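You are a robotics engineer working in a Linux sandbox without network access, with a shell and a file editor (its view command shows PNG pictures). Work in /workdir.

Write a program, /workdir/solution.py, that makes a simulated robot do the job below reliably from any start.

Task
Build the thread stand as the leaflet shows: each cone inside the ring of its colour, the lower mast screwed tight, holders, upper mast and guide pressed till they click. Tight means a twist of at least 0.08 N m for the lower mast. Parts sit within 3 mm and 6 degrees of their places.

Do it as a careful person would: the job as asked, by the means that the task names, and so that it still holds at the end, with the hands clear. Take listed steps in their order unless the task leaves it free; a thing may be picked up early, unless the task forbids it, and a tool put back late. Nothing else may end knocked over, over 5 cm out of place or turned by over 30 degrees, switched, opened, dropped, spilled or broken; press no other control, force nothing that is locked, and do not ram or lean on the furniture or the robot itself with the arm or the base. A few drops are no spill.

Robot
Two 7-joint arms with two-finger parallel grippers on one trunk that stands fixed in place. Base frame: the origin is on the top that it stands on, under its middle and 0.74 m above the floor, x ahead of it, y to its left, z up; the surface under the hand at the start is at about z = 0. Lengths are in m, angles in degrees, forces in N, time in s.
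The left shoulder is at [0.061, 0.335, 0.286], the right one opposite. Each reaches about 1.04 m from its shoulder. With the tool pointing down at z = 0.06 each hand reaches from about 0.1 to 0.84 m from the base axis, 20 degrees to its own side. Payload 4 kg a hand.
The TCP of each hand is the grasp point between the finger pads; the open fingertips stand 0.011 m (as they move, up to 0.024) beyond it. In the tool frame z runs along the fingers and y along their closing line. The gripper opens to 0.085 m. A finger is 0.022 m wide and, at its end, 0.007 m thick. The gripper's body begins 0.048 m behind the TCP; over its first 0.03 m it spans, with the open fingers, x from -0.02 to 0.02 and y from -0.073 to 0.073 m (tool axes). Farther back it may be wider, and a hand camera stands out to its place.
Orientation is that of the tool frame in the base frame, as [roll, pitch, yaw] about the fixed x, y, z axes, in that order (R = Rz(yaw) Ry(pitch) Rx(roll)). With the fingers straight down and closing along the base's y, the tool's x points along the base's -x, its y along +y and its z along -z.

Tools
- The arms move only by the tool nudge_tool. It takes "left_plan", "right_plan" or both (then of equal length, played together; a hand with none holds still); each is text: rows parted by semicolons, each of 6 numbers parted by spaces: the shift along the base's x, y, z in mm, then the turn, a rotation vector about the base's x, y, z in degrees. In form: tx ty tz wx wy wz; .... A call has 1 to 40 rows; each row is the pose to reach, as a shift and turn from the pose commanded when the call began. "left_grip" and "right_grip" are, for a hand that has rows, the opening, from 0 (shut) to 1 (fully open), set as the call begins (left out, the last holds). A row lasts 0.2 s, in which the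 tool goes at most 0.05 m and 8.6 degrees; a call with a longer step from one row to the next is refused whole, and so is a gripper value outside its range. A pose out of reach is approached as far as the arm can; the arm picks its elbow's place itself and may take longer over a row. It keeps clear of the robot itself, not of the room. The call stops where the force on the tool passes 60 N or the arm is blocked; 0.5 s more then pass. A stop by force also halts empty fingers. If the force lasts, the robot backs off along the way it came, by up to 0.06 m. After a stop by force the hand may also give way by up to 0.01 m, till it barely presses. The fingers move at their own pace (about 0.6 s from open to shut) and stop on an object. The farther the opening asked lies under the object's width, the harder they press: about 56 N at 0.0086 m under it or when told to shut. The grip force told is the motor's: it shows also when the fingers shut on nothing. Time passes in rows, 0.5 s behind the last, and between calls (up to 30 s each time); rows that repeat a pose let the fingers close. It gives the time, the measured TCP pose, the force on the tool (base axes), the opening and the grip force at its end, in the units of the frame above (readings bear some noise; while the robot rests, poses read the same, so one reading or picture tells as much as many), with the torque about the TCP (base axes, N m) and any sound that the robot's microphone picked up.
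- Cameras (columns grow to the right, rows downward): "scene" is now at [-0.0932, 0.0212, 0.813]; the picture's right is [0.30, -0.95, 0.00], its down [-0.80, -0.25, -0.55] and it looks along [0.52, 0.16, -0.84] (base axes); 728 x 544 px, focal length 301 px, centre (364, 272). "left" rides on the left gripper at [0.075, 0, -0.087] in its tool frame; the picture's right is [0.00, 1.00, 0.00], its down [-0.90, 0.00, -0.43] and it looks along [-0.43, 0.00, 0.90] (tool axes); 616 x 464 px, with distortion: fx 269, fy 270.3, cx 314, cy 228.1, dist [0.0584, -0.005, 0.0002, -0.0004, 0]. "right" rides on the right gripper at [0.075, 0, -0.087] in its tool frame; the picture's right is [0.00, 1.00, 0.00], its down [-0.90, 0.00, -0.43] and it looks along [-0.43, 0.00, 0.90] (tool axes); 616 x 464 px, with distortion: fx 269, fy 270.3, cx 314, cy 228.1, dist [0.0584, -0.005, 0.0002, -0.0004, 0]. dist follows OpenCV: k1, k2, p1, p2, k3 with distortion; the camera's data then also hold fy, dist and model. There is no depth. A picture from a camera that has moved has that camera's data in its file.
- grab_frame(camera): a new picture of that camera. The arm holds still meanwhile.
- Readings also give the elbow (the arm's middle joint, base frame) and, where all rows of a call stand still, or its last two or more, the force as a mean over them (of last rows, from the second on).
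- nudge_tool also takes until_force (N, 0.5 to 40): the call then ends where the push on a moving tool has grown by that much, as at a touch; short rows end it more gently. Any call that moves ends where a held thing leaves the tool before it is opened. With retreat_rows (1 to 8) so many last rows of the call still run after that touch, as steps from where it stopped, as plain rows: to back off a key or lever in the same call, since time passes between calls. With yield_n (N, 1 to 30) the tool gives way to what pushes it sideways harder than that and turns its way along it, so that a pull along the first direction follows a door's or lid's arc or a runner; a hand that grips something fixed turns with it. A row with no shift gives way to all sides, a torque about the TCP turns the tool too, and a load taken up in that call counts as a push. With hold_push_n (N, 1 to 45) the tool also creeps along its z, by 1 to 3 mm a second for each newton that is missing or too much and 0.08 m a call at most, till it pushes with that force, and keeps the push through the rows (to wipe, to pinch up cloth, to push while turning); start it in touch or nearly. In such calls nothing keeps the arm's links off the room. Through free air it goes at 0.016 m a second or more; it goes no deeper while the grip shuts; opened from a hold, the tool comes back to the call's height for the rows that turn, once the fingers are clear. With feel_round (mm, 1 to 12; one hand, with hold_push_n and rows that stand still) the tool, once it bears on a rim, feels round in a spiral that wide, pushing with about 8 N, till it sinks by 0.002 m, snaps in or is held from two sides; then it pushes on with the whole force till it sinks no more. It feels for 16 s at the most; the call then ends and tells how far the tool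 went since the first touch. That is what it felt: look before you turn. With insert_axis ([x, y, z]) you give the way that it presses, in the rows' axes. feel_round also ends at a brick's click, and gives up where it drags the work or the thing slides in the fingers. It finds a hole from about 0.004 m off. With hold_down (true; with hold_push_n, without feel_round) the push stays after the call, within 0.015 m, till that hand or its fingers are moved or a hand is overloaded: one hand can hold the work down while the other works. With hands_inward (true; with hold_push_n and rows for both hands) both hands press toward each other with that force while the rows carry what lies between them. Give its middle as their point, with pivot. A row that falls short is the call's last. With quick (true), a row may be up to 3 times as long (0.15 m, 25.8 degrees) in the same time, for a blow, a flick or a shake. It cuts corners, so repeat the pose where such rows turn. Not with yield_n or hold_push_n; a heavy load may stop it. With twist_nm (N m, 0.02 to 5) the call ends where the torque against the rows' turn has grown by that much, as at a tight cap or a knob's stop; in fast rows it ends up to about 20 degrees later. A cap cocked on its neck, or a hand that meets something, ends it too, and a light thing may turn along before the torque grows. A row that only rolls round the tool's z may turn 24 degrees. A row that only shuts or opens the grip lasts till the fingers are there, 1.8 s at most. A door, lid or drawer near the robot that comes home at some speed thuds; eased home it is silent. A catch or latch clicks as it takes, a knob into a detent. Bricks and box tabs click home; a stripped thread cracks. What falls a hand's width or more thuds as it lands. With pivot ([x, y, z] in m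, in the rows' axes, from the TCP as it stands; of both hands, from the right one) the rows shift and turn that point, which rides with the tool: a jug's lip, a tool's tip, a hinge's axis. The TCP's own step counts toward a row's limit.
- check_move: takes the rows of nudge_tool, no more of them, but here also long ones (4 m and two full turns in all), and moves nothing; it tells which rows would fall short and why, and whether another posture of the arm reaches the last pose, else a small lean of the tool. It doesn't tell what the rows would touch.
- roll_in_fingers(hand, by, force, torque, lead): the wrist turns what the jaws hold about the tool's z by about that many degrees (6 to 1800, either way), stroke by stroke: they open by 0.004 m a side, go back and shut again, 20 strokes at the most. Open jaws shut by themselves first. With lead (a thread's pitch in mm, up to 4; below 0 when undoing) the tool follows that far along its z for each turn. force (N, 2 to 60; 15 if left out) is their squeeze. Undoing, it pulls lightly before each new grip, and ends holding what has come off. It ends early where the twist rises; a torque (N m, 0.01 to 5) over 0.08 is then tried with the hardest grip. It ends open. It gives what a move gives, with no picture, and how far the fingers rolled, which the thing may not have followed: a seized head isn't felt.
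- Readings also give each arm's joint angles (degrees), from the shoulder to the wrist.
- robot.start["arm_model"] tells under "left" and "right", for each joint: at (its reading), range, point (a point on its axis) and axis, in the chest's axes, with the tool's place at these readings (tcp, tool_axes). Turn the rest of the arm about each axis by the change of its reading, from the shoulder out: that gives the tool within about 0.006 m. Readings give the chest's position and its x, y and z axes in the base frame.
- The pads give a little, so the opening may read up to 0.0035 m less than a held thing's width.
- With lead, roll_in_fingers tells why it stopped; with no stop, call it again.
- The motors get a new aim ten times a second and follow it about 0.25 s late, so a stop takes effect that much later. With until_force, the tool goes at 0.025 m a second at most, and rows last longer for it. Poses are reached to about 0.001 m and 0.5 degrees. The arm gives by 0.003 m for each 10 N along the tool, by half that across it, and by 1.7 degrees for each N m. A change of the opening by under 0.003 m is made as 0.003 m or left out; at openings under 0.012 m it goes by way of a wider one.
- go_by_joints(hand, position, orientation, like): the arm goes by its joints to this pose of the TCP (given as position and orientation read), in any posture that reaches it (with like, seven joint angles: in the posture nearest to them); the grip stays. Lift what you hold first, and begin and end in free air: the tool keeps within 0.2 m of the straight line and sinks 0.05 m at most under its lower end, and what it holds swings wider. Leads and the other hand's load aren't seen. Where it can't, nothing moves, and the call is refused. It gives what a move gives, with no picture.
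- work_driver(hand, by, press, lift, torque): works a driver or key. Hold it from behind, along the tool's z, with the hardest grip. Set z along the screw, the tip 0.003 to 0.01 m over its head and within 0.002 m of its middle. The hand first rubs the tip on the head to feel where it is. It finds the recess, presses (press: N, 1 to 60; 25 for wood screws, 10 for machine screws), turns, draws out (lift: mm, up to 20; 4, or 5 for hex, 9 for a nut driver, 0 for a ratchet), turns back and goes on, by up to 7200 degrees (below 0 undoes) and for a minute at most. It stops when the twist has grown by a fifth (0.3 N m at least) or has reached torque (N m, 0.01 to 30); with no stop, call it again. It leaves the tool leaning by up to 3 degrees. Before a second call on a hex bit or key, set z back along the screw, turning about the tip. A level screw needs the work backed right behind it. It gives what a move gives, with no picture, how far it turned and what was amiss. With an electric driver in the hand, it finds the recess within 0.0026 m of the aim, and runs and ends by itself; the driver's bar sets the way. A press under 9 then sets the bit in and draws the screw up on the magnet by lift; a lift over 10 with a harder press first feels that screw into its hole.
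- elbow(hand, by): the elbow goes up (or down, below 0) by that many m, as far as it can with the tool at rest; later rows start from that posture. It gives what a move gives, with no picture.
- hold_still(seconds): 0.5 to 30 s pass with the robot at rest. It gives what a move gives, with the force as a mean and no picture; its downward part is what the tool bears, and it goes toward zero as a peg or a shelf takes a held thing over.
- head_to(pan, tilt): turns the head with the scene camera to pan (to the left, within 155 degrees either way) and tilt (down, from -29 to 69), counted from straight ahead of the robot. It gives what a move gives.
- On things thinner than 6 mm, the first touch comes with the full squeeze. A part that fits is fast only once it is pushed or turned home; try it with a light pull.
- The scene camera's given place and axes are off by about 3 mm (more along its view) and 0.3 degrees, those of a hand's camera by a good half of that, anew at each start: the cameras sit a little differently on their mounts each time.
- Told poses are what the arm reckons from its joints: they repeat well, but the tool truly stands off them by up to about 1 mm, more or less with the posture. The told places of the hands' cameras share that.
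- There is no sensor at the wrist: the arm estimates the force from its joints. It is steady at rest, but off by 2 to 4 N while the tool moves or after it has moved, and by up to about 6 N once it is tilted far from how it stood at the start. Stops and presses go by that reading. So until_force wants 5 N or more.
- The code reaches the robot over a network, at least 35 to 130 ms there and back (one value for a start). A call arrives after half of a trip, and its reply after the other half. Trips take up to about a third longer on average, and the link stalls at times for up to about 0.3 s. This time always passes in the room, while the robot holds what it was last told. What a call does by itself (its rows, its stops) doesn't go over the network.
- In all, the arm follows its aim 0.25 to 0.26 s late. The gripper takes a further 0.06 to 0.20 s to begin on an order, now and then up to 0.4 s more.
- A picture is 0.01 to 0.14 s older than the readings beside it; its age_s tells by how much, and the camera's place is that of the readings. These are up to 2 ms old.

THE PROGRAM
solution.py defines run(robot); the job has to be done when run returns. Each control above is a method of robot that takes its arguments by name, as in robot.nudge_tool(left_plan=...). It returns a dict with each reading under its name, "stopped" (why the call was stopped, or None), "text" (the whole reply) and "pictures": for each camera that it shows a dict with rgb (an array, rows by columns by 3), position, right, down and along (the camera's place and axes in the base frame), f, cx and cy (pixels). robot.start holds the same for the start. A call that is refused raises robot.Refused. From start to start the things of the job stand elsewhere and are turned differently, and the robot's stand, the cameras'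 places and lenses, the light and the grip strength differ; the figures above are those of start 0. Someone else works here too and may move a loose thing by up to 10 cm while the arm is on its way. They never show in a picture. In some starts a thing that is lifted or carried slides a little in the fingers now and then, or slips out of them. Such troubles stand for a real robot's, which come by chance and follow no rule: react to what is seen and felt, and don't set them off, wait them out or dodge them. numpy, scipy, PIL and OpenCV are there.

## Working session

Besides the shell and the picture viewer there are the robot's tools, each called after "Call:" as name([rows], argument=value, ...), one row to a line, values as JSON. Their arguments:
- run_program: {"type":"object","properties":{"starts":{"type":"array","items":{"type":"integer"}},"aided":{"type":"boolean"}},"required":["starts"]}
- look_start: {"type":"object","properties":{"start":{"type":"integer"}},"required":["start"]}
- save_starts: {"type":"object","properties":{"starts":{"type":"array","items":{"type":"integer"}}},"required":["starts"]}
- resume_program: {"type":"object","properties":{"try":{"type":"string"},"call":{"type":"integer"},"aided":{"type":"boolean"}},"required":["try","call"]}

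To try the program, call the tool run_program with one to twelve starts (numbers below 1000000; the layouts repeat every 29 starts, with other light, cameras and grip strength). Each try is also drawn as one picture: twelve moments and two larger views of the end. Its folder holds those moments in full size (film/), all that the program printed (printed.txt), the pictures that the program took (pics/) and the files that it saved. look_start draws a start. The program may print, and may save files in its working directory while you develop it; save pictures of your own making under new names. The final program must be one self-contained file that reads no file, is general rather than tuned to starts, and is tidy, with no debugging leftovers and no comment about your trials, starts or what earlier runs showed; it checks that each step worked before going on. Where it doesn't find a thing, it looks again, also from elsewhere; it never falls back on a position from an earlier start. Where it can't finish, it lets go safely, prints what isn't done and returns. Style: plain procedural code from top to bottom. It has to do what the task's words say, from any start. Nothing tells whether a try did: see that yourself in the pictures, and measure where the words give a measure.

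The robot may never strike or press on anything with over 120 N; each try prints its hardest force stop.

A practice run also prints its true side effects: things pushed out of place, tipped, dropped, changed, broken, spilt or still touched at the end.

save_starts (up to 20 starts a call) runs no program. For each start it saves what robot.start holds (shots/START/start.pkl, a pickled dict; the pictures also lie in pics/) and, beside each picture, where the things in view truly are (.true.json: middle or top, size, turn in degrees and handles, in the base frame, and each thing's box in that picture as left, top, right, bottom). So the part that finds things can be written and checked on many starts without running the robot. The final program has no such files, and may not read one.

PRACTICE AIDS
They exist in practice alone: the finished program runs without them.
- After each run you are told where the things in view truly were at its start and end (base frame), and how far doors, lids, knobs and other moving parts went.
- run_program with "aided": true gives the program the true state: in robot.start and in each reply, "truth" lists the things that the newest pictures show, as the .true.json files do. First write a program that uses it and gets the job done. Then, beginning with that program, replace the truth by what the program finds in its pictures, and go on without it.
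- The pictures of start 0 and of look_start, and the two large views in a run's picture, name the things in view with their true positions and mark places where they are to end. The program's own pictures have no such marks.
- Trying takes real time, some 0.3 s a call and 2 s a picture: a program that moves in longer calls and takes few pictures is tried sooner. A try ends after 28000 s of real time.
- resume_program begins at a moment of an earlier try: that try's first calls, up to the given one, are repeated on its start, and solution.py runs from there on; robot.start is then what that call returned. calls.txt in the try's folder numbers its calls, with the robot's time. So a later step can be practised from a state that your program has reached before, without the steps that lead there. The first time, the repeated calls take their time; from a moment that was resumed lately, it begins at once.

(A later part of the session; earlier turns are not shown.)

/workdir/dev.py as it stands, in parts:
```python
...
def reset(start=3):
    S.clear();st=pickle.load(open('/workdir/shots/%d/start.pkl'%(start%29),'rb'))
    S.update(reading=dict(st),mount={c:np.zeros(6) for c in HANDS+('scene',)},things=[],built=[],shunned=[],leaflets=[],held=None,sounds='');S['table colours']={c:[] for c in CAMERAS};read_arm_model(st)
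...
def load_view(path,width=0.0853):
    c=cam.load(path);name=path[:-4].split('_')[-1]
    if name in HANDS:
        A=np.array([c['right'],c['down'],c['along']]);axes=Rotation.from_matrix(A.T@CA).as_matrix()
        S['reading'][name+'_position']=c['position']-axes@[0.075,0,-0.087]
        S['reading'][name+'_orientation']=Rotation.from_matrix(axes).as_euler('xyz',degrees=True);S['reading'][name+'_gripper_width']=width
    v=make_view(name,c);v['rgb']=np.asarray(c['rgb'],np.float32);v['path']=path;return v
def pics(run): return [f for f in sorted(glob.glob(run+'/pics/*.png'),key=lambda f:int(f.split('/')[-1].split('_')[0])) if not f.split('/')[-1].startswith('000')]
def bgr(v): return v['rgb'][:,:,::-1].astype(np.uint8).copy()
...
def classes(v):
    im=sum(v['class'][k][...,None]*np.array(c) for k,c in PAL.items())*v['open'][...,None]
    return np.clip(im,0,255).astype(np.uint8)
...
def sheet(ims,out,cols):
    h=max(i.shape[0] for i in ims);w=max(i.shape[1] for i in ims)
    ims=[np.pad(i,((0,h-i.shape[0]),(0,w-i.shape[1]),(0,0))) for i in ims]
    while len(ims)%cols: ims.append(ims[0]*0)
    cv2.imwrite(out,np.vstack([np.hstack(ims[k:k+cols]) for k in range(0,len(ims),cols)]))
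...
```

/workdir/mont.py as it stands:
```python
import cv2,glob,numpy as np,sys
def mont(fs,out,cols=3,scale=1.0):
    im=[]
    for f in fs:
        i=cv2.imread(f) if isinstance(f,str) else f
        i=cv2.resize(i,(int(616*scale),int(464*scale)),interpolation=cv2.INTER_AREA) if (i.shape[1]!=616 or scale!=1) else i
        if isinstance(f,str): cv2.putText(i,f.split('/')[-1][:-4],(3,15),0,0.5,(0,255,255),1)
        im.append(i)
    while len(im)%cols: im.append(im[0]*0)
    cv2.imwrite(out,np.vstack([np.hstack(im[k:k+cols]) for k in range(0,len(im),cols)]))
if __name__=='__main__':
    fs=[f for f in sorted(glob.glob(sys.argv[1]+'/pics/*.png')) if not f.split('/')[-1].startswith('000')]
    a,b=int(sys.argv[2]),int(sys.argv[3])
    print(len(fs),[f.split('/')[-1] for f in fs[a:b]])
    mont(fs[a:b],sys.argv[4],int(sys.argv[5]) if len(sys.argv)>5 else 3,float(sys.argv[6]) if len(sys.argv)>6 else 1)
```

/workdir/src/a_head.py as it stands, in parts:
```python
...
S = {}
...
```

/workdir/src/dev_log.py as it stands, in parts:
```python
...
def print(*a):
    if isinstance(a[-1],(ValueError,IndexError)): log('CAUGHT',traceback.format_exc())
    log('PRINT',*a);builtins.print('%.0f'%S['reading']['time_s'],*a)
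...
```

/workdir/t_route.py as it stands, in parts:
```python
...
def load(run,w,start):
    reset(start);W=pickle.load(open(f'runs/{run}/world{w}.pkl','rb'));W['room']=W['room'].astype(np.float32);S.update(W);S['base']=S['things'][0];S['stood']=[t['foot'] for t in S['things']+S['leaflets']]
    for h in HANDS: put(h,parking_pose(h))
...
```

```bash
cd /workdir && cat runs/025_start30/log.txt | cut -c1-220 | head -90
```

```text
 138 #63   close looks [('lower', 0.63, '[436 -69 12]')] 4
 138 #63 SURVEY cpu 30 MB 533 13 of 13 leaflets 2 [('lower', 0.62, '[436 -69 12]', 'lying')]
 138 #63 PLAN lower 0 right [407 -40 26](315 -45 0) [280 -10 0] 
 158 #67   locate lower True 0.40 d[2.8 5.0 0.2] -
 160 #69   locate lower True 0.55 d[-0.3 -0.6 0.6] -
 166 #73   hold 0.23 w14.8 F42 d[0.0 0.0] 0.0 -
 172 #76   hold 0.12 w14.4 F43 d[0.0 0.0] 0.0 -
 172 #76 PRINT Trouble: something is where the lower was to go
 176 #79   hold 0.20 w14.4 F43 d[0.0 0.0] 0.0 -
 176 #79 PRINT Trouble: something is where the lower was to go
 188 #83   hold 0.19 w14.4 F42 d[0.0 0.0] 0.0 -
 188 #83 PRINT Trouble: something is where the lower was to go
 202 #87   hold 0.13 w14.4 F42 d[0.0 0.0] 0.0 -
 202 #87 PRINT Trouble: something is where the lower was to go
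 206 #90   hold 0.08 w14.4 F42 d[0.0 0.0] 0.0 -
 206 #90 PRINT Trouble: something is where the lower was to go
 211 #93   hold 0.01 w14.4 F42 d[0.0 0.0] 0.0 -
 211 #93 PRINT Trouble: something is where the lower was to go
 358 #168   close looks [('lower', 0.65, '[329 219 0]'), ('spot', 0, '[663 31 20]'), ('holder', 0.26, '[425 -343 20]')] 12
 358 #168 SURVEY cpu 70 MB 625 13 of 13 leaflets 2 [('lower', 0.46, '[329 218 -0]', '')]
 358 #168 PLAN lower 0 left [329 218 84](340 0 0) seat 
 408 #176   locate lower True 0.70 d[0.3 -0.3 -0.0] -
 411 #178   locate lower True 0.71 d[-0.2 0.0 0.0] -
 417 #182   hold 0.33 w14.8 F43 d[0.0 0.0] 0.0 -
 419 #185   hold 0.42 w14.8 F42 d[0.0 0.0] 0.0 -
 419 #185   stand True 0.95 d[-0.2 -0.1] -0.0 -
 422 #187   sink 5.1 off [0.6 0.8] lean 0.0
 422 #188    * roll_in_fingers None  480.0
 457 #189    * roll_in_fingers None  480.0
 501 #190    * roll_in_fingers the twist at the wrist rose to the torque asked for  444.0
 548 #193   stand True 0.97 d[-0.1 0.6] 0.0 -
 548 #193   SEATED lower 0 0.69 h0.5 t0 True truth -
 548 #193 PLAN cup 0 left [579 111 21](340 0 0) seat 
 554 #197   locate cup True 0.87 d[-0.4 -0.1 0.1] -
 557 #199   locate cup False 0.02 d[0.0 0.0 0.0] -
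 559 #200 PRINT Trouble: the cup is no longer where it was
 719 #298   close looks [('cup', 0.79, '[579 165 -0]'), ('cone', 0.5, '[202 261 0]'), ('spot', 0, '[662 31 20]'), ('spot', 0, '[542 -99 20]'), ('holder', 0.29, '[-67 -200 19]')] 20
 719 #298 SURVEY cpu 93 MB 760 12 of 12 leaflets 2 [('cone', 0.5, '[202 261 0]', '')]
 719 #298 PLAN cup 0 left [485 273 21](350 0 0) seat 
 770 #306   locate cup True 0.88 d[-0.5 -0.4 0.1] -
 772 #308   locate cup True 0.88 d[0.0 -0.3 0.1] -
 778 #312   hold 0.36 w57.6 F20 d[0.0 0.0] 0.0 -
 780 #315   hold 0.36 w57.6 F20 d[0.0 0.0] 0.0 -
 780 #315   stand True 0.96 d[-0.6 -0.1] -0.1 -
 787 #317   sink -0.0 off [0.3 1.0] lean -0.1
 791 #320   stand True 0.96 d[0.1 -0.1] 0.0 -
 791 #320   SEATED cup 0 0.83 h0.7 t0 True truth -
 791 #320 PLAN cup 1 left [675 250 21](350 0 0) seat 
 794 #324   locate cup True 0.87 d[-0.2 -0.3 0.1] -
 797 #326   locate cup True 0.87 d[0.0 0.1 0.1] -
 802 #330   hold 0.50 w57.2 F18 d[0.0 0.0] 0.0 -
 807 #333   hold 0.34 w57.2 F18 d[0.0 0.0] 0.0 -
 807 #333   stand True 0.96 d[0.3 -0.3] -0.1 -
 814 #335   sink -0.1 off [0.4 0.7] lean 0.0
 817 #338   stand True 0.96 d[-0.1 0.0] -0.0 -
 817 #338   SEATED cup 1 0.81 h0.6 t0 True truth -
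 817 #338 PLAN cup 2 left [578 165 21](340 0 0) seat 
 820 #342   locate cup True 0.88 d[0.2 -0.2 0.1] -
 823 #344   locate cup True 0.87 d[-0.0 -0.1 0.1] -
 828 #348   hold 0.34 w58.0 F20 d[0.0 0.0] 0.0 -
 831 #351   hold 0.31 w58.0 F20 d[0.0 0.0] 0.0 -
 831 #351   stand True 0.95 d[-0.5 0.7] 0.1 -
 838 #353   sink 0.3 off [0.5 0.3] lean 0.1
 841 #356   stand True 0.96 d[0.0 -0.2] -0.0 -
 841 #356   SEATED cup 2 0.81 h0.7 t0 True truth -
 841 #356 PLAN holder 0 left [725 102 39](329 0 0) seat 
 845 #360   locate holder True 0.76 d[-0.2 -0.3 0.0] -
 847 #362   locate holder True 0.76 d[-0.3 0.2 0.0] -
 854 #366   hold 0.18 w36.0 F45 d[0.0 0.0] 0.0 -
 856 #369   hold 0.39 w36.0 F45 d[0.0 0.0] 0.0 -
 856 #369   stand True 0.96 d[0.2 0.1] -0.0 -
 862 #371   sink 17.6 off [1.2 0.1] lean -0.1
 865 #373    * nudge_tool None snap 
 867 #374   press 0.8 snap F27
 871 #378   stand True 0.96 d[-0.2 -0.2] 0.0 -
 871 #378   SEATED holder 0 0.58 h1.1 t0 True truth -
 871 #378 PLAN holder 2 left [661 33 39](342 0 0) seat 
 876 #382   locate holder True 0.74 d[-0.2 -0.3 0.0] -
 879 #384   locate holder True 0.71 d[-0.1 0.0 0.0] -
 886 #388   hold 0.23 w36.0 F46 d[0.0 0.0] 0.0 -
 889 #391   hold 0.32 w36.0 F46 d[0.0 0.0] 0.0 -
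 889 #391   stand True 0.96 d[0.4 0.1] 0.0 -
 894 #393   sink 23.4 off [0.4 1.1] lean -0.1
 897 #395    * nudge_tool None snap 
 900 #396   press 2.4 snap F21
 905 #400   stand True 0.95 d[-0.2 -0.3] -0.0 -
 905 #400   SEATED holder 2 0.72 h1.2 t0 True truth -
 905 #400 PLAN holder 1 left [789 51 36](330 -20 0) [480 300 0] 
 909 #404   locate holder True 0.64 d[0.2 0.6 -0.0] -
 911 #406   locate holder True 0.75 d[-0.1 -0.1 0.0] -
```

View /workdir/runs/025_start30/film.png

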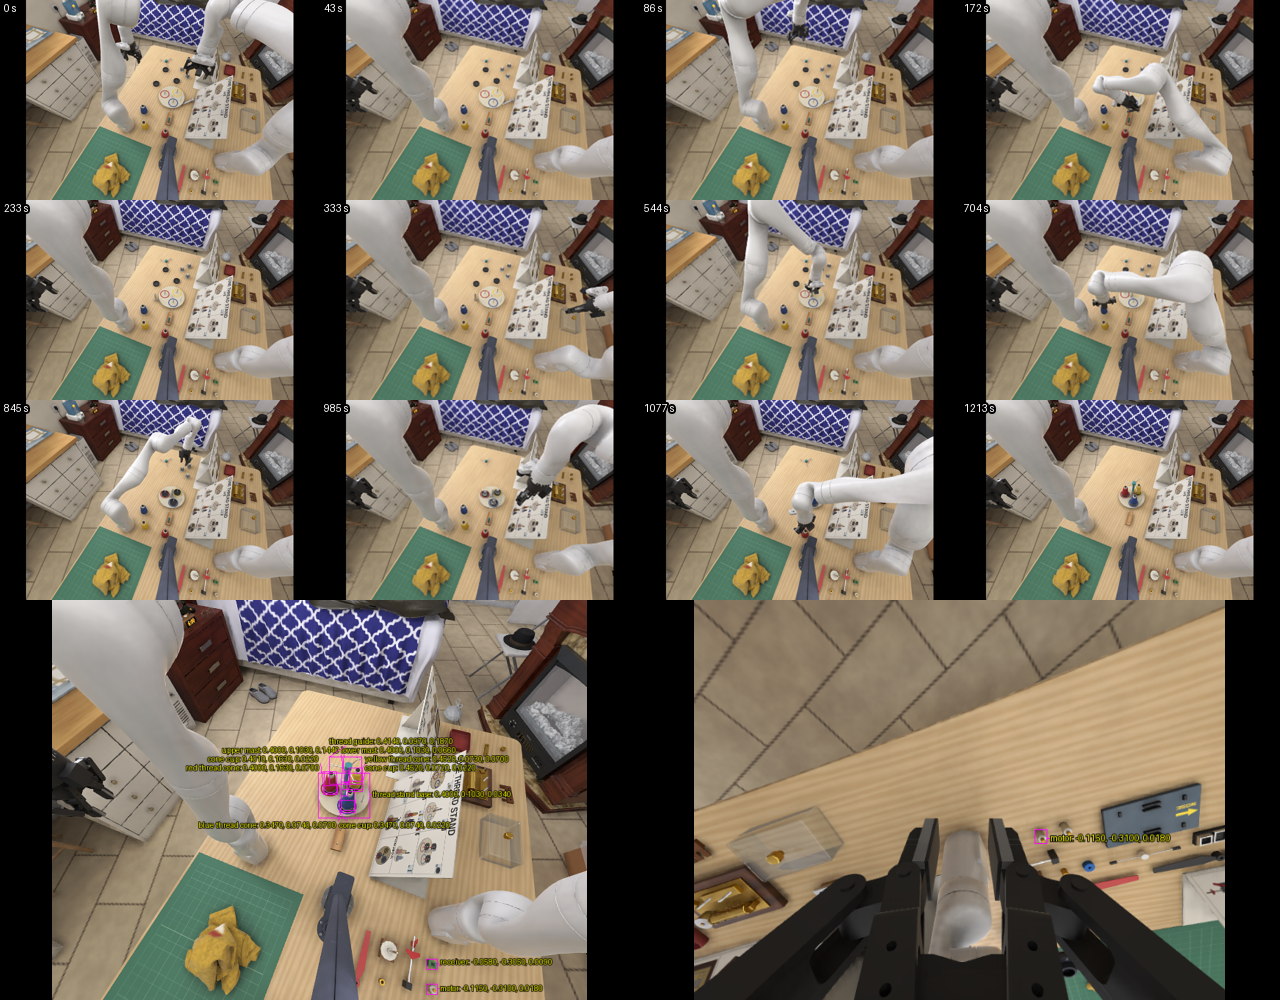

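```bash
cd /workdir && cat dev.py && ls runs/025_start30/pics | grep png | sed -n 15,40p | tr '\n' ' ' && sed -n 70,95p runs/025_start30/calls.txt | cut -c1-120
```

```text
import sys,glob,json,time,pickle,os
sys.path.insert(0,'/workdir')
import cam
from mont import mont
for f in ['a_head','b_arm','c_room','d1_camera','d2_fit','d3_find','d4_fallen','e_grasp','f_survey','g_job']:
    if os.path.exists('/workdir/src/%s.py'%f): exec(compile(open('/workdir/src/%s.py'%f).read(),f,'exec'))
np.set_printoptions(precision=4,suppress=True,linewidth=170)
def reset(start=3):
    S.clear();st=pickle.load(open('/workdir/shots/%d/start.pkl'%(start%29),'rb'))
    S.update(reading=dict(st),mount={c:np.zeros(6) for c in HANDS+('scene',)},things=[],built=[],shunned=[],leaflets=[],held=None,sounds='');S['table colours']={c:[] for c in CAMERAS};read_arm_model(st)
CA=np.array([[0,1,0],[-0.902,0,-0.431],[-0.431,0,0.902]])
def load_view(path,width=0.0853):
    c=cam.load(path);name=path[:-4].split('_')[-1]
    if name in HANDS:
        A=np.array([c['right'],c['down'],c['along']]);axes=Rotation.from_matrix(A.T@CA).as_matrix()
        S['reading'][name+'_position']=c['position']-axes@[0.075,0,-0.087]
        S['reading'][name+'_orientation']=Rotation.from_matrix(axes).as_euler('xyz',degrees=True);S['reading'][name+'_gripper_width']=width
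    v=make_view(name,c);v['rgb']=np.asarray(c['rgb'],np.float32);v['path']=path;return v
def pics(run): return [f for f in sorted(glob.glob(run+'/pics/*.png'),key=lambda f:int(f.split('/')[-1].split('_')[0])) if not f.split('/')[-1].startswith('000')]
def bgr(v): return v['rgb'][:,:,::-1].astype(np.uint8).copy()
PAL={'table':(0,90,140),'grey':(160,160,160),'dark':(-100,-100,-100),'red':(0,0,255),'blue':(255,0,0),'yellow':(0,255,255),'teal':(255,255,0),'mat':(0,140,0),'wood':(140,0,100)}
def classes(v):
    im=sum(v['class'][k][...,None]*np.array(c) for k,c in PAL.items())*v['open'][...,None]
    return np.clip(im,0,255).astype(np.uint8)
def draw(v,things,box=None,s=4,others=(),gain=1.2):
    pts=[outline(t,v,others)[1] for t in things];pts=np.vstack(pts) if pts else np.zeros((0,2))
    if box is None:
        c=pixels(v,things[0]['foot']+things[0]['axis']*length_of(things[0]['kind'])/2);h=int(464/s)
        box=(int(np.clip(c[0]-h/2,0,616-h)),int(np.clip(c[1]-h/2,0,464-h)),h,h)
    im=cam.crop({'rgb':v['rgb']},*box,s,0,None,gain)
    for p in pts:
        x,y=int((p[0]-box[0]+.5)*s),int((p[1]-box[1]+.5)*s)
        if 0<=x<im.shape[1]-1 and 0<=y<im.shape[0]-1: im[y:y+2,x:x+2]=(0,255,0)
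    return im
def sheet(ims,out,cols):
    h=max(i.shape[0] for i in ims);w=max(i.shape[1] for i in ims)
    ims=[np.pad(i,((0,h-i.shape[0]),(0,w-i.shape[1]),(0,0))) for i in ims]
    while len(ims)%cols: ims.append(ims[0]*0)
    cv2.imwrite(out,np.vstack([np.hstack(ims[k:k+cols]) for k in range(0,len(ims),cols)]))
def T(kind,x,y,z=0,yaw=0,axis=UP,**k): return dict(kind=kind,foot=np.array([x,y,z],float),axis=unit(axis),yaw=yaw,**k)
063_left.png 072_right.png 075_right.png 079_right.png 083_right.png 084_scene.png 086_right.png 090_right.png 094_right.png 097_right.png 102_right.png 107_right.png 110_right.png 114_right.png 123_scene.png 127_right.png 131_right.png 139_left.png 142_left.png 146_left.png 149_left.png 152_left.png 157_left.png 160_left.png 163_left.png 166_left.png 70 162.4 s nudge_tool
71 164.2 s nudge_tool
72 166.1 s nudge_tool
73 166.2 s grab_frame
74 166.5 s check_move
75 171.9 s nudge_tool
76 172.1 s grab_frame
77 172.4 s check_move
78 175.9 s nudge_tool
79 176.0 s grab_frame
80 176.7 s check_move
81 182.2 s nudge_tool
82 188.1 s nudge_tool
83 188.2 s grab_frame
84 189.3 s check_move
85 196.5 s nudge_tool
86 202.5 s nudge_tool
87 202.7 s grab_frame
88 203.2 s check_move
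89 206.4 s nudge_tool
90 206.5 s grab_frame
91 207.0 s check_move
92 211.2 s nudge_tool
93 211.4 s grab_frame
94 215.4 s nudge_tool
95 217.2 s nudge_tool
```

```bash
cd /workdir && cat > q.py <<'E'
from dev import *
reset(30)
P=pics('runs/025_start30')
W=pickle.load(open('runs/025_start30/world1.pkl','rb'));S['base']=W['things'][0];S['things']=W['things']
ims=[]
for f in P:
    n=int(f.split('/')[-1][:3])
    if n>115: break
    v=load_view(f,0.0853 if n<75 else 0.028 if n<88 else 0.0148)
    print(n,v['camera'],np.round(S['table colours'][v['camera']][-1:],2).tolist(),end=';')
    if n in (94,97,102,107): ims+= [cv2.resize(bgr(v),None,fx=.7,fy=.7),cv2.resize(classes(v),None,fx=.7,fy=.7)]
sheet(ims,'tmp/a.png',4)
E
python3 q.py
```

```text
9 scene [[0.14, 0.24]];14 left [[0.12, 0.22]];18 left [[0.12, 0.22]];27 right [];31 right [];34 right [];44 left [[0.12, 0.22]];48 left [[0.12, 0.22]];51 left [[0.12, 0.22]];55 left [[0.12, 0.22]];58 left [[0.13, 0.24]];63 left [[0.13, 0.24]];72 right [];75 right [];79 right [];83 right [];84 scene [[0.13, 0.24]];86 right [];90 right [];94 right [];97 right [];102 right [];107 right [];110 right [];114 right [];
```

View /workdir/tmp/a.png

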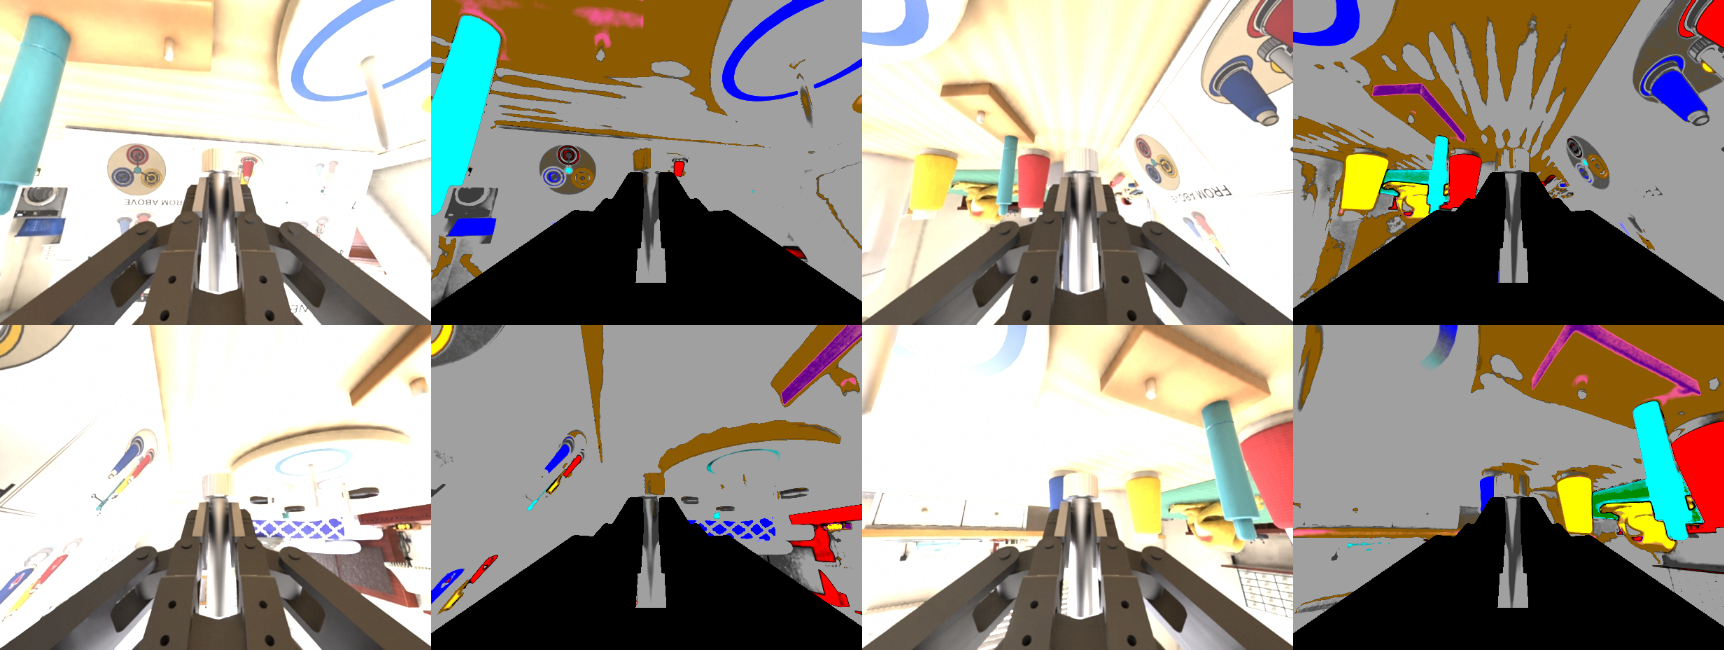

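Call:
save_starts(starts=[1000,1001,1002,1003,1004,1005,1006,1007,1008,1009,1010,1011,1012,1013,1014,1015,1016,1017,1018,1019])

```text
shots/1000: start.pkl, pics/000_scene.true.json, pics/000_right.true.json, pics/000_left.true.json
shots/1001: start.pkl, pics/000_scene.true.json, pics/000_right.true.json, pics/000_left.true.json
shots/1002: start.pkl, pics/000_scene.true.json, pics/000_right.true.json, pics/000_left.true.json
shots/1003: start.pkl, pics/000_scene.true.json, pics/000_right.true.json, pics/000_left.true.json
shots/1004: start.pkl, pics/000_scene.true.json, pics/000_right.true.json, pics/000_left.true.json
shots/1005: start.pkl, pics/000_scene.true.json, pics/000_right.true.json, pics/000_left.true.json
shots/1006: start.pkl, pics/000_scene.true.json, pics/000_right.true.json, pics/000_left.true.json
shots/1007: start.pkl, pics/000_scene.true.json, pics/000_right.true.json, pics/000_left.true.json
shots/1008: start.pkl, pics/000_scene.true.json, pics/000_right.true.json, pics/000_left.true.json
shots/1009: start.pkl, pics/000_scene.true.json, pics/000_right.true.json, pics/000_left.true.json
shots/1010: start.pkl, pics/000_scene.true.json, pics/000_right.true.json, pics/000_left.true.json
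shots/1011: start.pkl, pics/000_scene.true.json, pics/000_right.true.json, pics/000_left.true.json
shots/1012: start.pkl, pics/000_scene.true.json, pics/000_right.true.json, pics/000_left.true.json
shots/1013: start.pkl, pics/000_scene.true.json, pics/000_right.true.json, pics/000_left.true.json
shots/1014: start.pkl, pics/000_scene.true.json, pics/000_right.true.json, pics/000_left.true.json
shots/1015: start.pkl, pics/000_scene.true.json, pics/000_right.true.json, pics/000_left.true.json
shots/1016: start.pkl, pics/000_scene.true.json, pics/000_right.true.json, pics/000_left.true.json
shots/1017: start.pkl, pics/000_scene.true.json, pics/000_right.true.json, pics/000_left.true.json
shots/1018: start.pkl, pics/000_scene.true.json, pics/000_right.true.json, pics/000_left.true.json
shots/1019: start.pkl, pics/000_scene.true.json, pics/000_right.true.json, pics/000_left.true.json
```

```bash
cd /workdir && cat > q.py <<'E'
from dev import *
import re
rows=[]
for run in sorted(glob.glob('runs/0*_start*')):
    n=int(run[5:8])
    if n<10: continue
    P=pics(run)
    out=[]
    for c in ('left','right','scene'):
        fs=[f for f in P if f.endswith(c+'.png')][:3]
        vals=[]
        for f in fs:
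            im=cv2.imread(f)[:,:,::-1]
            reg=im[20:200,150:450] if c!='scene' else im[150:350,250:500]
            vals.append(np.median(reg.reshape(-1,3),0))
        out.append(np.median(vals,0).astype(int).tolist() if vals else None)
    rows.append((int(run.split('start')[1]),out))
seen=set()
for s,o in rows:
    if s in seen: continue
    seen.add(s)
    print(s,*o)
E
python3 q.py
```

```text
16 None None None
24 [197, 171, 126] [173, 137, 94] [187, 175, 144]
8 [181, 172, 153] [213, 187, 145] [209, 165, 124]
1 [218, 198, 160] [173, 151, 119] [213, 183, 146]
11 [137, 114, 86] [143, 126, 104] [141, 127, 98]
18 [148, 135, 103] [184, 156, 119] [175, 157, 123]
2 [157, 139, 115] [180, 166, 140] [199, 172, 141]
20 [194, 177, 150] [207, 182, 150] [185, 167, 143]
21 [200, 174, 140] [192, 153, 107] [200, 168, 126]
22 [230, 209, 168] [249, 231, 178] [242, 212, 167]
27 [133, 118, 91] [163, 142, 113] [177, 157, 125]
4 [150, 125, 98] [142, 121, 97] [132, 119, 96]
6 [167, 135, 94] [126, 99, 68] [174, 143, 100]
7 [161, 141, 108] [190, 168, 129] [180, 158, 122]
3 [194, 155, 112] [140, 110, 76] None
0 [208, 184, 148] [226, 191, 148] [216, 192, 159]
10 [161, 138, 98] [145, 118, 83] [176, 150, 111]
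12 [211, 182, 143] [194, 171, 134] [175, 151, 120]
13 [178, 149, 111] [196, 163, 125] [194, 165, 129]
5 [156, 145, 120] [177, 157, 118] [154, 136, 107]
9 [235, 198, 148] [194, 174, 129] [202, 174, 133]
14 [158, 127, 94] [158, 137, 111] [175, 152, 112]
15 [205, 180, 142] [201, 177, 138] [212, 182, 143]
17 [136, 116, 96] [136, 123, 111] [149, 130, 102]
19 [234, 210, 173] [186, 167, 135] [196, 170, 132]
23 [209, 162, 116] [152, 123, 94] [186, 165, 134]
25 [195, 172, 136] [188, 163, 125] [195, 170, 131]
26 [245, 223, 179] [226, 216, 173] [204, 191, 163]
28 [160, 135, 105] [155, 127, 96] [160, 130, 96]
32 [191, 160, 119] [167, 139, 100] [182, 155, 113]
38 [179, 165, 130] [190, 162, 124] [207, 182, 146]
43 [179, 153, 115] [192, 168, 125] [200, 176, 135]
48 [171, 160, 124] [173, 145, 104] [174, 148, 111]
29 [177, 144, 115] [193, 161, 121] [181, 153, 122]
30 [219, 196, 157] [255, 255, 254] [212, 188, 152]
31 [190, 157, 115] [199, 165, 124] [191, 163, 127]
33 [176, 154, 126] [164, 141, 110] [184, 159, 131]
35 [144, 122, 90] [128, 108, 80] [144, 130, 107]
```

```bash
cd /workdir && cat > q.py <<'E'
from dev import *
ims=[cv2.resize(cv2.imread('runs/025_start30/pics/'+f),(462,348)) for f in sorted(os.listdir('runs/025_start30/pics')) if f.endswith('right.png')][:8]
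sheet(ims,'tmp/a.png',4)
for s in list(range(1000,1020)):
    out=[]
    for c in ('left','right','scene'):
        im=cv2.imread('shots/%d/pics/000_%s.png'%(s,c))[:,:,::-1]
        reg=im[20:200,150:450] if c!='scene' else im[150:350,250:500]
        out.append(np.median(reg.reshape(-1,3),0).astype(int).tolist())
    print(s,*out)
E
python3 q.py; ls runs/025_start30/pics | head -5
```

```text
1000 [152, 131, 102] [149, 127, 101] [193, 172, 138]
1001 [161, 140, 110] [168, 142, 107] [185, 176, 151]
1002 [160, 140, 106] [159, 133, 98] [123, 107, 86]
1003 [197, 169, 139] [170, 151, 115] [146, 116, 90]
1004 [188, 167, 133] [208, 178, 137] [161, 139, 104]
1005 [255, 236, 182] [194, 173, 148] [252, 222, 173]
1006 [234, 198, 151] [230, 226, 220] [203, 170, 132]
1007 [208, 179, 136] [184, 164, 130] [190, 175, 138]
1008 [175, 152, 118] [185, 167, 133] [180, 162, 127]
1009 [151, 135, 106] [181, 154, 120] [183, 151, 111]
1010 [192, 154, 109] [158, 127, 88] [170, 145, 108]
1011 [255, 227, 169] [174, 147, 106] [201, 175, 143]
1012 [221, 177, 132] [178, 159, 129] [200, 174, 129]
1013 [154, 131, 92] [160, 133, 95] [143, 117, 82]
1014 [198, 171, 121] [154, 125, 89] [157, 129, 93]
1015 [151, 127, 96] [155, 143, 134] [171, 146, 111]
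1016 [236, 193, 141] [209, 197, 172] [219, 173, 127]
1017 [201, 172, 136] [173, 155, 121] [175, 153, 126]
1018 [192, 159, 113] [151, 129, 93] [171, 150, 113]
1019 [167, 142, 108] [145, 120, 90] [185, 159, 123]
000_left.json
000_left.png
000_right.json
000_right.png
000_scene.json
```

View /workdir/tmp/a.png

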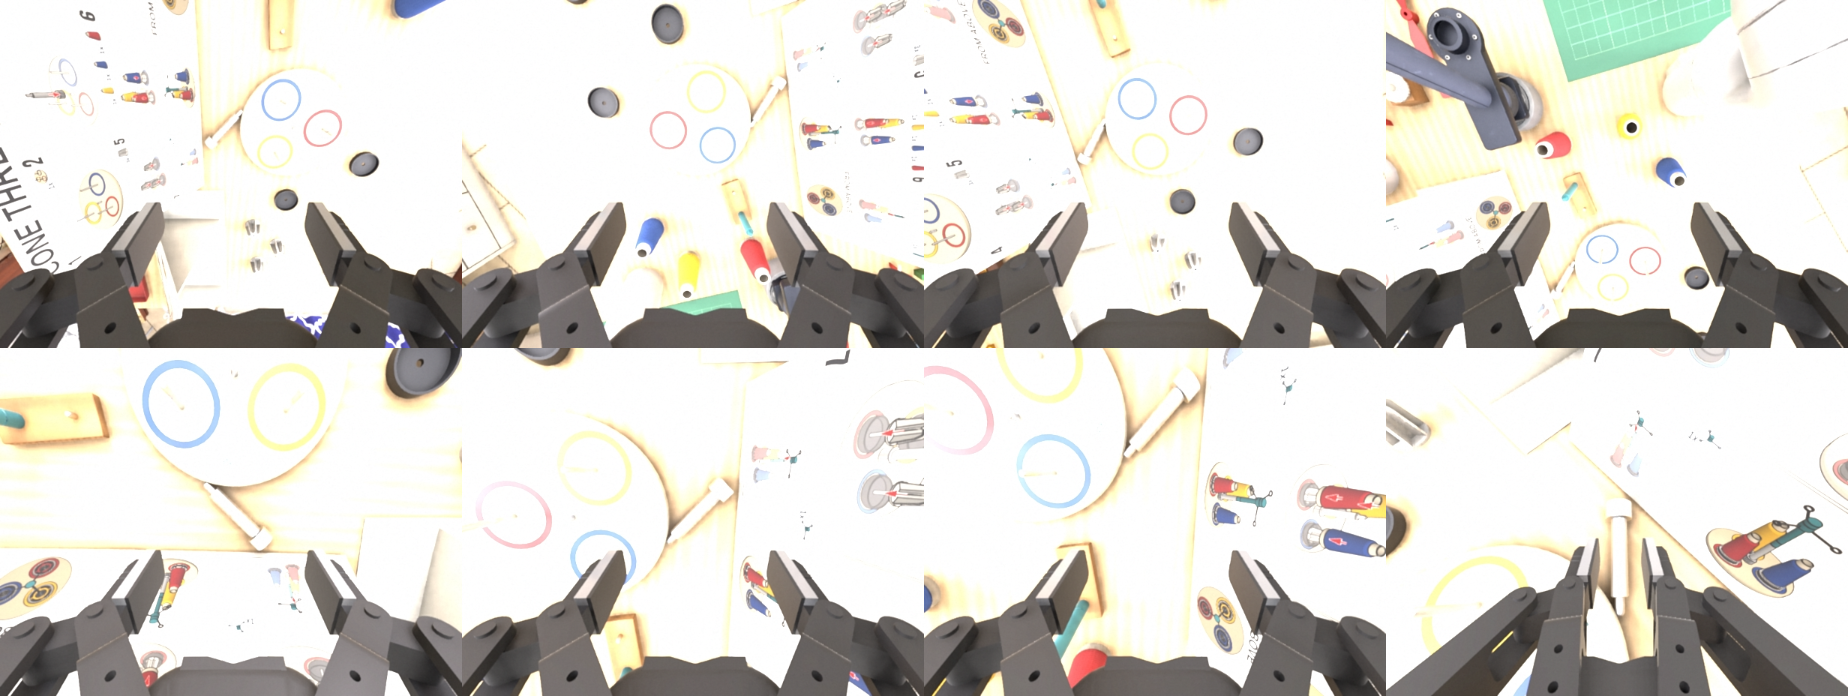

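Call:
save_starts(starts=[1020,1021,1022,1023,1024,1025,1026,1027,1028,1029,1030,1031,1032,1033,1034,1035,1036,1037,1038,1039])

```text
shots/1020: start.pkl, pics/000_scene.true.json, pics/000_right.true.json, pics/000_left.true.json
shots/1021: start.pkl, pics/000_scene.true.json, pics/000_right.true.json, pics/000_left.true.json
shots/1022: start.pkl, pics/000_scene.true.json, pics/000_right.true.json, pics/000_left.true.json
shots/1023: start.pkl, pics/000_scene.true.json, pics/000_right.true.json, pics/000_left.true.json
shots/1024: start.pkl, pics/000_scene.true.json, pics/000_right.true.json, pics/000_left.true.json
shots/1025: start.pkl, pics/000_scene.true.json, pics/000_right.true.json, pics/000_left.true.json
shots/1026: start.pkl, pics/000_scene.true.json, pics/000_right.true.json, pics/000_left.true.json
shots/1027: start.pkl, pics/000_scene.true.json, pics/000_right.true.json, pics/000_left.true.json
shots/1028: start.pkl, pics/000_scene.true.json, pics/000_right.true.json, pics/000_left.true.json
shots/1029: start.pkl, pics/000_scene.true.json, pics/000_right.true.json, pics/000_left.true.json
shots/1030: start.pkl, pics/000_scene.true.json, pics/000_right.true.json, pics/000_left.true.json
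shots/1031: start.pkl, pics/000_scene.true.json, pics/000_right.true.json, pics/000_left.true.json
shots/1032: start.pkl, pics/000_scene.true.json, pics/000_right.true.json, pics/000_left.true.json
shots/1033: start.pkl, pics/000_scene.true.json, pics/000_right.true.json, pics/000_left.true.json
shots/1034: start.pkl, pics/000_scene.true.json, pics/000_right.true.json, pics/000_left.true.json
shots/1035: start.pkl, pics/000_scene.true.json, pics/000_right.true.json, pics/000_left.true.json
shots/1036: start.pkl, pics/000_scene.true.json, pics/000_right.true.json, pics/000_left.true.json
shots/1037: start.pkl, pics/000_scene.true.json, pics/000_right.true.json, pics/000_left.true.json
shots/1038: start.pkl, pics/000_scene.true.json, pics/000_right.true.json, pics/000_left.true.json
shots/1039: start.pkl, pics/000_scene.true.json, pics/000_right.true.json, pics/000_left.true.json
```

Call:
save_starts(starts=[1040,1041,1042,1043,1044,1045,1046,1047,1048,1049,1050,1051,1052,1053,1054,1055,1056,1057,1058,1059])

```text
shots/1040: start.pkl, pics/000_scene.true.json, pics/000_right.true.json, pics/000_left.true.json
shots/1041: start.pkl, pics/000_scene.true.json, pics/000_right.true.json, pics/000_left.true.json
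shots/1042: start.pkl, pics/000_scene.true.json, pics/000_right.true.json, pics/000_left.true.json
shots/1043: start.pkl, pics/000_scene.true.json, pics/000_right.true.json, pics/000_left.true.json
shots/1044: start.pkl, pics/000_scene.true.json, pics/000_right.true.json, pics/000_left.true.json
shots/1045: start.pkl, pics/000_scene.true.json, pics/000_right.true.json, pics/000_left.true.json
shots/1046: start.pkl, pics/000_scene.true.json, pics/000_right.true.json, pics/000_left.true.json
shots/1047: start.pkl, pics/000_scene.true.json, pics/000_right.true.json, pics/000_left.true.json
shots/1048: start.pkl, pics/000_scene.true.json, pics/000_right.true.json, pics/000_left.true.json
shots/1049: start.pkl, pics/000_scene.true.json, pics/000_right.true.json, pics/000_left.true.json
shots/1050: start.pkl, pics/000_scene.true.json, pics/000_right.true.json, pics/000_left.true.json
shots/1051: start.pkl, pics/000_scene.true.json, pics/000_right.true.json, pics/000_left.true.json
shots/1052: start.pkl, pics/000_scene.true.json, pics/000_right.true.json, pics/000_left.true.json
shots/1053: start.pkl, pics/000_scene.true.json, pics/000_right.true.json, pics/000_left.true.json
shots/1054: start.pkl, pics/000_scene.true.json, pics/000_right.true.json, pics/000_left.true.json
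shots/1055: start.pkl, pics/000_scene.true.json, pics/000_right.true.json, pics/000_left.true.json
shots/1056: start.pkl, pics/000_scene.true.json, pics/000_right.true.json, pics/000_left.true.json
shots/1057: start.pkl, pics/000_scene.true.json, pics/000_right.true.json, pics/000_left.true.json
shots/1058: start.pkl, pics/000_scene.true.json, pics/000_right.true.json, pics/000_left.true.json
shots/1059: start.pkl, pics/000_scene.true.json, pics/000_right.true.json, pics/000_left.true.json
```

Call:
save_starts(starts=[1060,1061,1062,1063,1064,1065,1066,1067,1068,1069,1070,1071,1072,1073,1074,1075,1076,1077,1078,1079])

```text
shots/1060: start.pkl, pics/000_scene.true.json, pics/000_right.true.json, pics/000_left.true.json
shots/1061: start.pkl, pics/000_scene.true.json, pics/000_right.true.json, pics/000_left.true.json
shots/1062: start.pkl, pics/000_scene.true.json, pics/000_right.true.json, pics/000_left.true.json
shots/1063: start.pkl, pics/000_scene.true.json, pics/000_right.true.json, pics/000_left.true.json
shots/1064: start.pkl, pics/000_scene.true.json, pics/000_right.true.json, pics/000_left.true.json
shots/1065: start.pkl, pics/000_scene.true.json, pics/000_right.true.json, pics/000_left.true.json
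shots/1066: start.pkl, pics/000_scene.true.json, pics/000_right.true.json, pics/000_left.true.json
shots/1067: start.pkl, pics/000_scene.true.json, pics/000_right.true.json, pics/000_left.true.json
shots/1068: start.pkl, pics/000_scene.true.json, pics/000_right.true.json, pics/000_left.true.json
shots/1069: start.pkl, pics/000_scene.true.json, pics/000_right.true.json, pics/000_left.true.json
shots/1070: start.pkl, pics/000_scene.true.json, pics/000_right.true.json, pics/000_left.true.json
shots/1071: start.pkl, pics/000_scene.true.json, pics/000_right.true.json, pics/000_left.true.json
shots/1072: start.pkl, pics/000_scene.true.json, pics/000_right.true.json, pics/000_left.true.json
shots/1073: start.pkl, pics/000_scene.true.json, pics/000_right.true.json, pics/000_left.true.json
shots/1074: start.pkl, pics/000_scene.true.json, pics/000_right.true.json, pics/000_left.true.json
shots/1075: start.pkl, pics/000_scene.true.json, pics/000_right.true.json, pics/000_left.true.json
shots/1076: start.pkl, pics/000_scene.true.json, pics/000_right.true.json, pics/000_left.true.json
shots/1077: start.pkl, pics/000_scene.true.json, pics/000_right.true.json, pics/000_left.true.json
shots/1078: start.pkl, pics/000_scene.true.json, pics/000_right.true.json, pics/000_left.true.json
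shots/1079: start.pkl, pics/000_scene.true.json, pics/000_right.true.json, pics/000_left.true.json
```

```bash
cd /workdir && cat > q.py <<'E'
from dev import *
R=[]
for d in sorted(glob.glob('shots/*'))+['runs/025_start30']:
    for c in ('left','right','scene'):
        f='%s/pics/000_%s.png'%(d,c)
        if not os.path.exists(f): continue
        im=cv2.imread(f)[:,:,::-1]
        reg=im[20:250,100:500] if c!='scene' else im[150:350,250:500]
        R.append((float((reg.min(-1)>235).mean()),float((reg[...,1]>248).mean()),int(np.median(im[430:460,250:370,1])) if c!='scene' else 0,int(np.median(reg[...,1])),d.split('/')[1],c))
print(len(R))
print('most clipped');[print('%.2f %.2f %d %d %s %s'%r) for r in sorted(R,key=lambda r:-r[1])[:12]]
print('brightest hand');[print('%.2f %.2f %d %d %s %s'%r) for r in sorted(R,key=lambda r:-r[2])[:6]]
print('darkest');[print('%.2f %.2f %d %d %s %s'%r) for r in sorted(R,key=lambda r:r[3])[:5]]
print(np.percentile([r[2] for r in R if r[2]],[5,25,50,75,95]))
E
python3 q.py
```

```text
330
most clipped
0.81 0.90 73 255 025_start30 right
0.31 0.31 38 227 26 right
0.13 0.26 0 222 1005 scene
0.03 0.19 41 222 22 right
0.02 0.18 35 233 1005 left
0.00 0.16 79 222 1011 left
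0.12 0.16 86 223 1076 left
0.04 0.11 0 194 26 scene
0.29 0.10 37 215 1006 right
0.06 0.08 0 197 1036 scene
0.10 0.07 64 180 1071 right
0.00 0.06 35 207 0 left
brightest hand
0.00 0.00 116 232 24 left
0.00 0.00 96 148 1031 left
0.00 0.00 94 180 1068 left
0.00 0.00 94 172 18 left
0.00 0.00 89 182 1021 left
0.00 0.00 88 175 1030 left
darkest
0.00 0.00 16 95 1068 right
0.00 0.00 0 102 11 scene
0.00 0.00 72 106 1062 left
0.00 0.00 0 107 1002 scene
0.00 0.00 0 113 4 scene
[25.  31.  42.5 63.  80. ]
```

```bash
cd /workdir && echo 31; grep -n -B7 -A7 "Trouble" runs/025_start31/log.txt | cut -c1-200 | cut -d- -f2- | head -60; echo 35; grep -B8 -A6 "Trouble" runs/025_start35/log.txt | cut -c1-200; echo 29;  grep -B4 -A4 "Trouble" runs/025_start29/log.txt | cut -c1-200
```

```text
31
 142 #63   close looks [('lower', 0.48, '[179 27 11]')] 4
 142 #63 SURVEY cpu 31 MB 531 13 of 13 leaflets 2 [('lower', 0.58, '[180 26 12]', 'lying')]
 142 #63 PLAN lower 0 right [157 9 30](39 30 -8) [315 427 12]lying cpu 4
 165 #67   locate lower True 0.46 d[-0.7 -0.1 -0.0] -
 167 #69   locate lower True 0.48 d[0.2 0.3 0.0] -
 172 #73   hold 0.27 w14.9 F40 d[0.0 0.0] 0.0 -
7: 172 #73 PRINT Trouble: the right hand finds no way to carry the lower
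 183 #77   hold 0.16 w14.3 F40 d[0.0 0.0] 0.0 -
 192 #82   locate lower True 0.48 d[2.3 -2.2 0.0] -
 305 #141   close looks [('lower', 0.58, '[306 435 12]'), ('holder', 0.47, '[558 457 -0]')] 8
 305 #141 SURVEY cpu 52 MB 542 13 of 13 leaflets 2 [('lower', 0.65, '[306 435 11]', 'lying')]
 305 #141 PLAN lower 0 left [345 475 28](46 35 0) [440 110 0] 
 352 #149   locate lower True 0.60 d[0.5 1.1 0.7] -
 355 #151   locate lower True 0.55 d[0.5 0.2 0.6] -
-
 431 #181    * roll_in_fingers None  480.0
 475 #182    * roll_in_fingers the twist at the wrist rose to the torque asked for  442.0
 521 #185   stand True 0.98 d[0.5 0.4] -0.0 -
 521 #185   SEATED lower 0 0.57 h0.2 t0 True truth -
 521 #185 PLAN cup 0 left [526 366 21](20 0 0) seat 
 527 #189   locate cup True 0.86 d[-0.3 0.1 0.1] -
 530 #191   locate cup False 0.05 d[0.0 0.0 0.0] -
33: 531 #192 PRINT Trouble: the cup is no longer where it was
 634 #251   close looks [('cup', 0.81, '[466 405 -0]'), ('holder', 0.48, '[559 456 0]')] 8
 634 #251 SURVEY cpu 49 MB 548 12 of 12 leaflets 2 []
 634 #251 PLAN cup 0 left [631 320 21](0 0 0) seat 
 686 #259   locate cup True 0.87 d[-1.1 0.3 0.1] -
 688 #261   locate cup True 0.84 d[-0.1 -0.1 0.3] -
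 694 #265   hold 0.80 w58.1 F24 d[0.0 0.0] 0.0 -
 699 #268   hold 0.77 w56.7 F21 d[0.0 0.0] 0.0 -
-
 885 #396   stand True 0.95 d[-0.2 0.2] 0.0 -
 885 #396   SEATED cone 1 0.76 h-0.1 t0 True truth -
 885 #396 PLAN cone 0 left [187 121 92](300 0 0) seat 
 905 #404   locate cone True 0.85 d[-1.1 2.0 -0.0] -
 907 #406   locate cone True 0.79 d[-0.2 0.1 0.0] -
 913 #410   hold 0.82 w38.1 F23 d[0.0 0.0] 0.0 -
 913 #412    * nudge_tool stopped in row 5 (left hand): the held thing left the tool; the commanded pose is now the measured one  
110: 914 #412 PRINT Trouble: the left hand was stopped on its way: stopped in row 5 (left hand): the held thing left the tool; the commanded pose is now the measured one
1010 #460   close looks [('cone', 0.75, '[248 187 0]')] 4
1010 #460 SURVEY cpu 30 MB 548 5 of 5 leaflets 2 []
1010 #460 PLAN cone 0 left [248 187 92](320 0 0) seat 
1049 #468   locate cone True 0.85 d[-1.2 1.8 -0.0] -
1051 #470   locate cone True 0.80 d[-0.0 0.0 0.0] -
1057 #474   hold 0.80 w38.3 F28 d[0.0 0.0] 0.0 -
1059 #477   hold 0.78 w38.3 F28 d[0.0 0.0] 0.0 -
35
 132 #62 SURVEY cpu 32 MB 539 13 of 13 leaflets 2 [('lower', 0.55, '[458 -318 14]', 'lying')]
 132 #62 PLAN upper 0 right [389 -322 82](0 30 0) [130 -140 0] cpu 10
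 161 #66   locate upper True 0.80 d[-0.1 0.9 -0.0] -
 163 #68   locate upper True 0.82 d[-0.3 -0.1 -0.0] -
 169 #72   hold 0.71 w14.7 F36 d[0.0 0.0] 0.0 -
 172 #75   hold 0.68 w14.7 F36 d[0.0 0.0] 0.0 -
 180 #80   locate upper True 0.79 d[-0.3 -1.2 -0.0] -
 180 #80 PLAN lower 0 right [434 -342 30](-141 0 -15) [165 -43 12]lying cpu 4
 187 #82 PRINT Trouble: the right hand fell short
 282 #129   close looks [('lower', 0.48, '[457 -319 14]')] 4
 282 #129 SURVEY cpu 29 MB 539 13 of 13 leaflets 2 [('holder', 0.51, '[216 98 0]', ''), ('lower', 0.61, '[458 -319 14]', 'lying')]
 282 #129 PLAN lower 0 right [434 -343 30](-140 0 -15) [165 -43 12]lying cpu 3
 325 #137   locate lower True 0.60 d[0.5 -0.2 -0.7] -
 327 #139   locate lower True 0.52 d[0.1 0.4 -0.8] -
 335 #143   hold 0.32 w14.7 F36 d[0.0 0.0] 0.0 -
29
 367 #127 PLAN cup 0 left [601 153 21](300 0 0) seat 
 372 #131   locate cup True 0.86 d[-0.6 0.1 0.1] -
 374 #133   locate cup True 0.84 d[-0.2 -0.1 0.3] -
 378 #136    * nudge_tool stopped in row 6 (left hand): the held thing left the tool; the commanded pose is now the measured one  
 380 #136 PRINT Trouble: the cup is not between the fingers
 437 #166 SURVEY cpu 11 MB 531 12 of 12 leaflets 2 []
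 437 #166 PLAN cup 0 left [599 155 21](300 0 0) seat 
 455 #171   locate cup False 0.02 d[0.0 0.0 0.0] -
 455 #171 PRINT Trouble: the cup is no longer where it was
 551 #218   close looks [('cup', 0.77, '[674 118 -0]')] 4
 551 #218 SURVEY cpu 23 MB 531 12 of 12 leaflets 2 []
 551 #218 PLAN cup 0 left [614 244 21](350 0 0) seat 
 584 #226   locate cup True 0.85 d[-1.0 -0.5 0.1] -
```

```bash
cd /workdir && (python3 t_rand.py 0 45 > tmp/r0.txt & python3 t_rand.py 45 90 > tmp/r1.txt; wait); cat tmp/r0.txt tmp/r1.txt; cat sub.py
```

```text
45 clear 2 cpu 152 [(2, 2, 'cone', '', 'NONE', 5), (13, 1, 'upper', '', 'NONE', 9), (16, 6, 'cone', '', 'NONE', 5), (25, 1, 'cone', '', 'NONE', 5), (30, 11, 'lower', '', 'NONE', 5), (33, 22, 'upper', '', 'NONE', 9)]
45 clear 0 cpu 197 [(55, 20, 'upper', 'base', 'NONE', 9), (58, 24, 'cone', '', 'NONE', 4), (68, 21, 'holder', '', 'NONE', 7), (70, 24, 'cone', '', 'NONE', 5), (72, 0, 'upper', 'base', 'NONE', 10), (78, 11, 'cone', 'base', 'NONE', 6)]
def sub(path, old, new):
    path='/workdir/src/'+path+'.py'
    s=open(path).read(); assert s.count(old)==1,(path,s.count(old),old); open(path,'w').write(s.replace(old,new))
def between(path, a, b, new):
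    path='/workdir/src/'+path+'.py'
    s=open(path).read(); i=s.index(a); j=s.index(b,i+1) if b else len(s); open(path,'w').write(s[:i]+new+s[j:])
```

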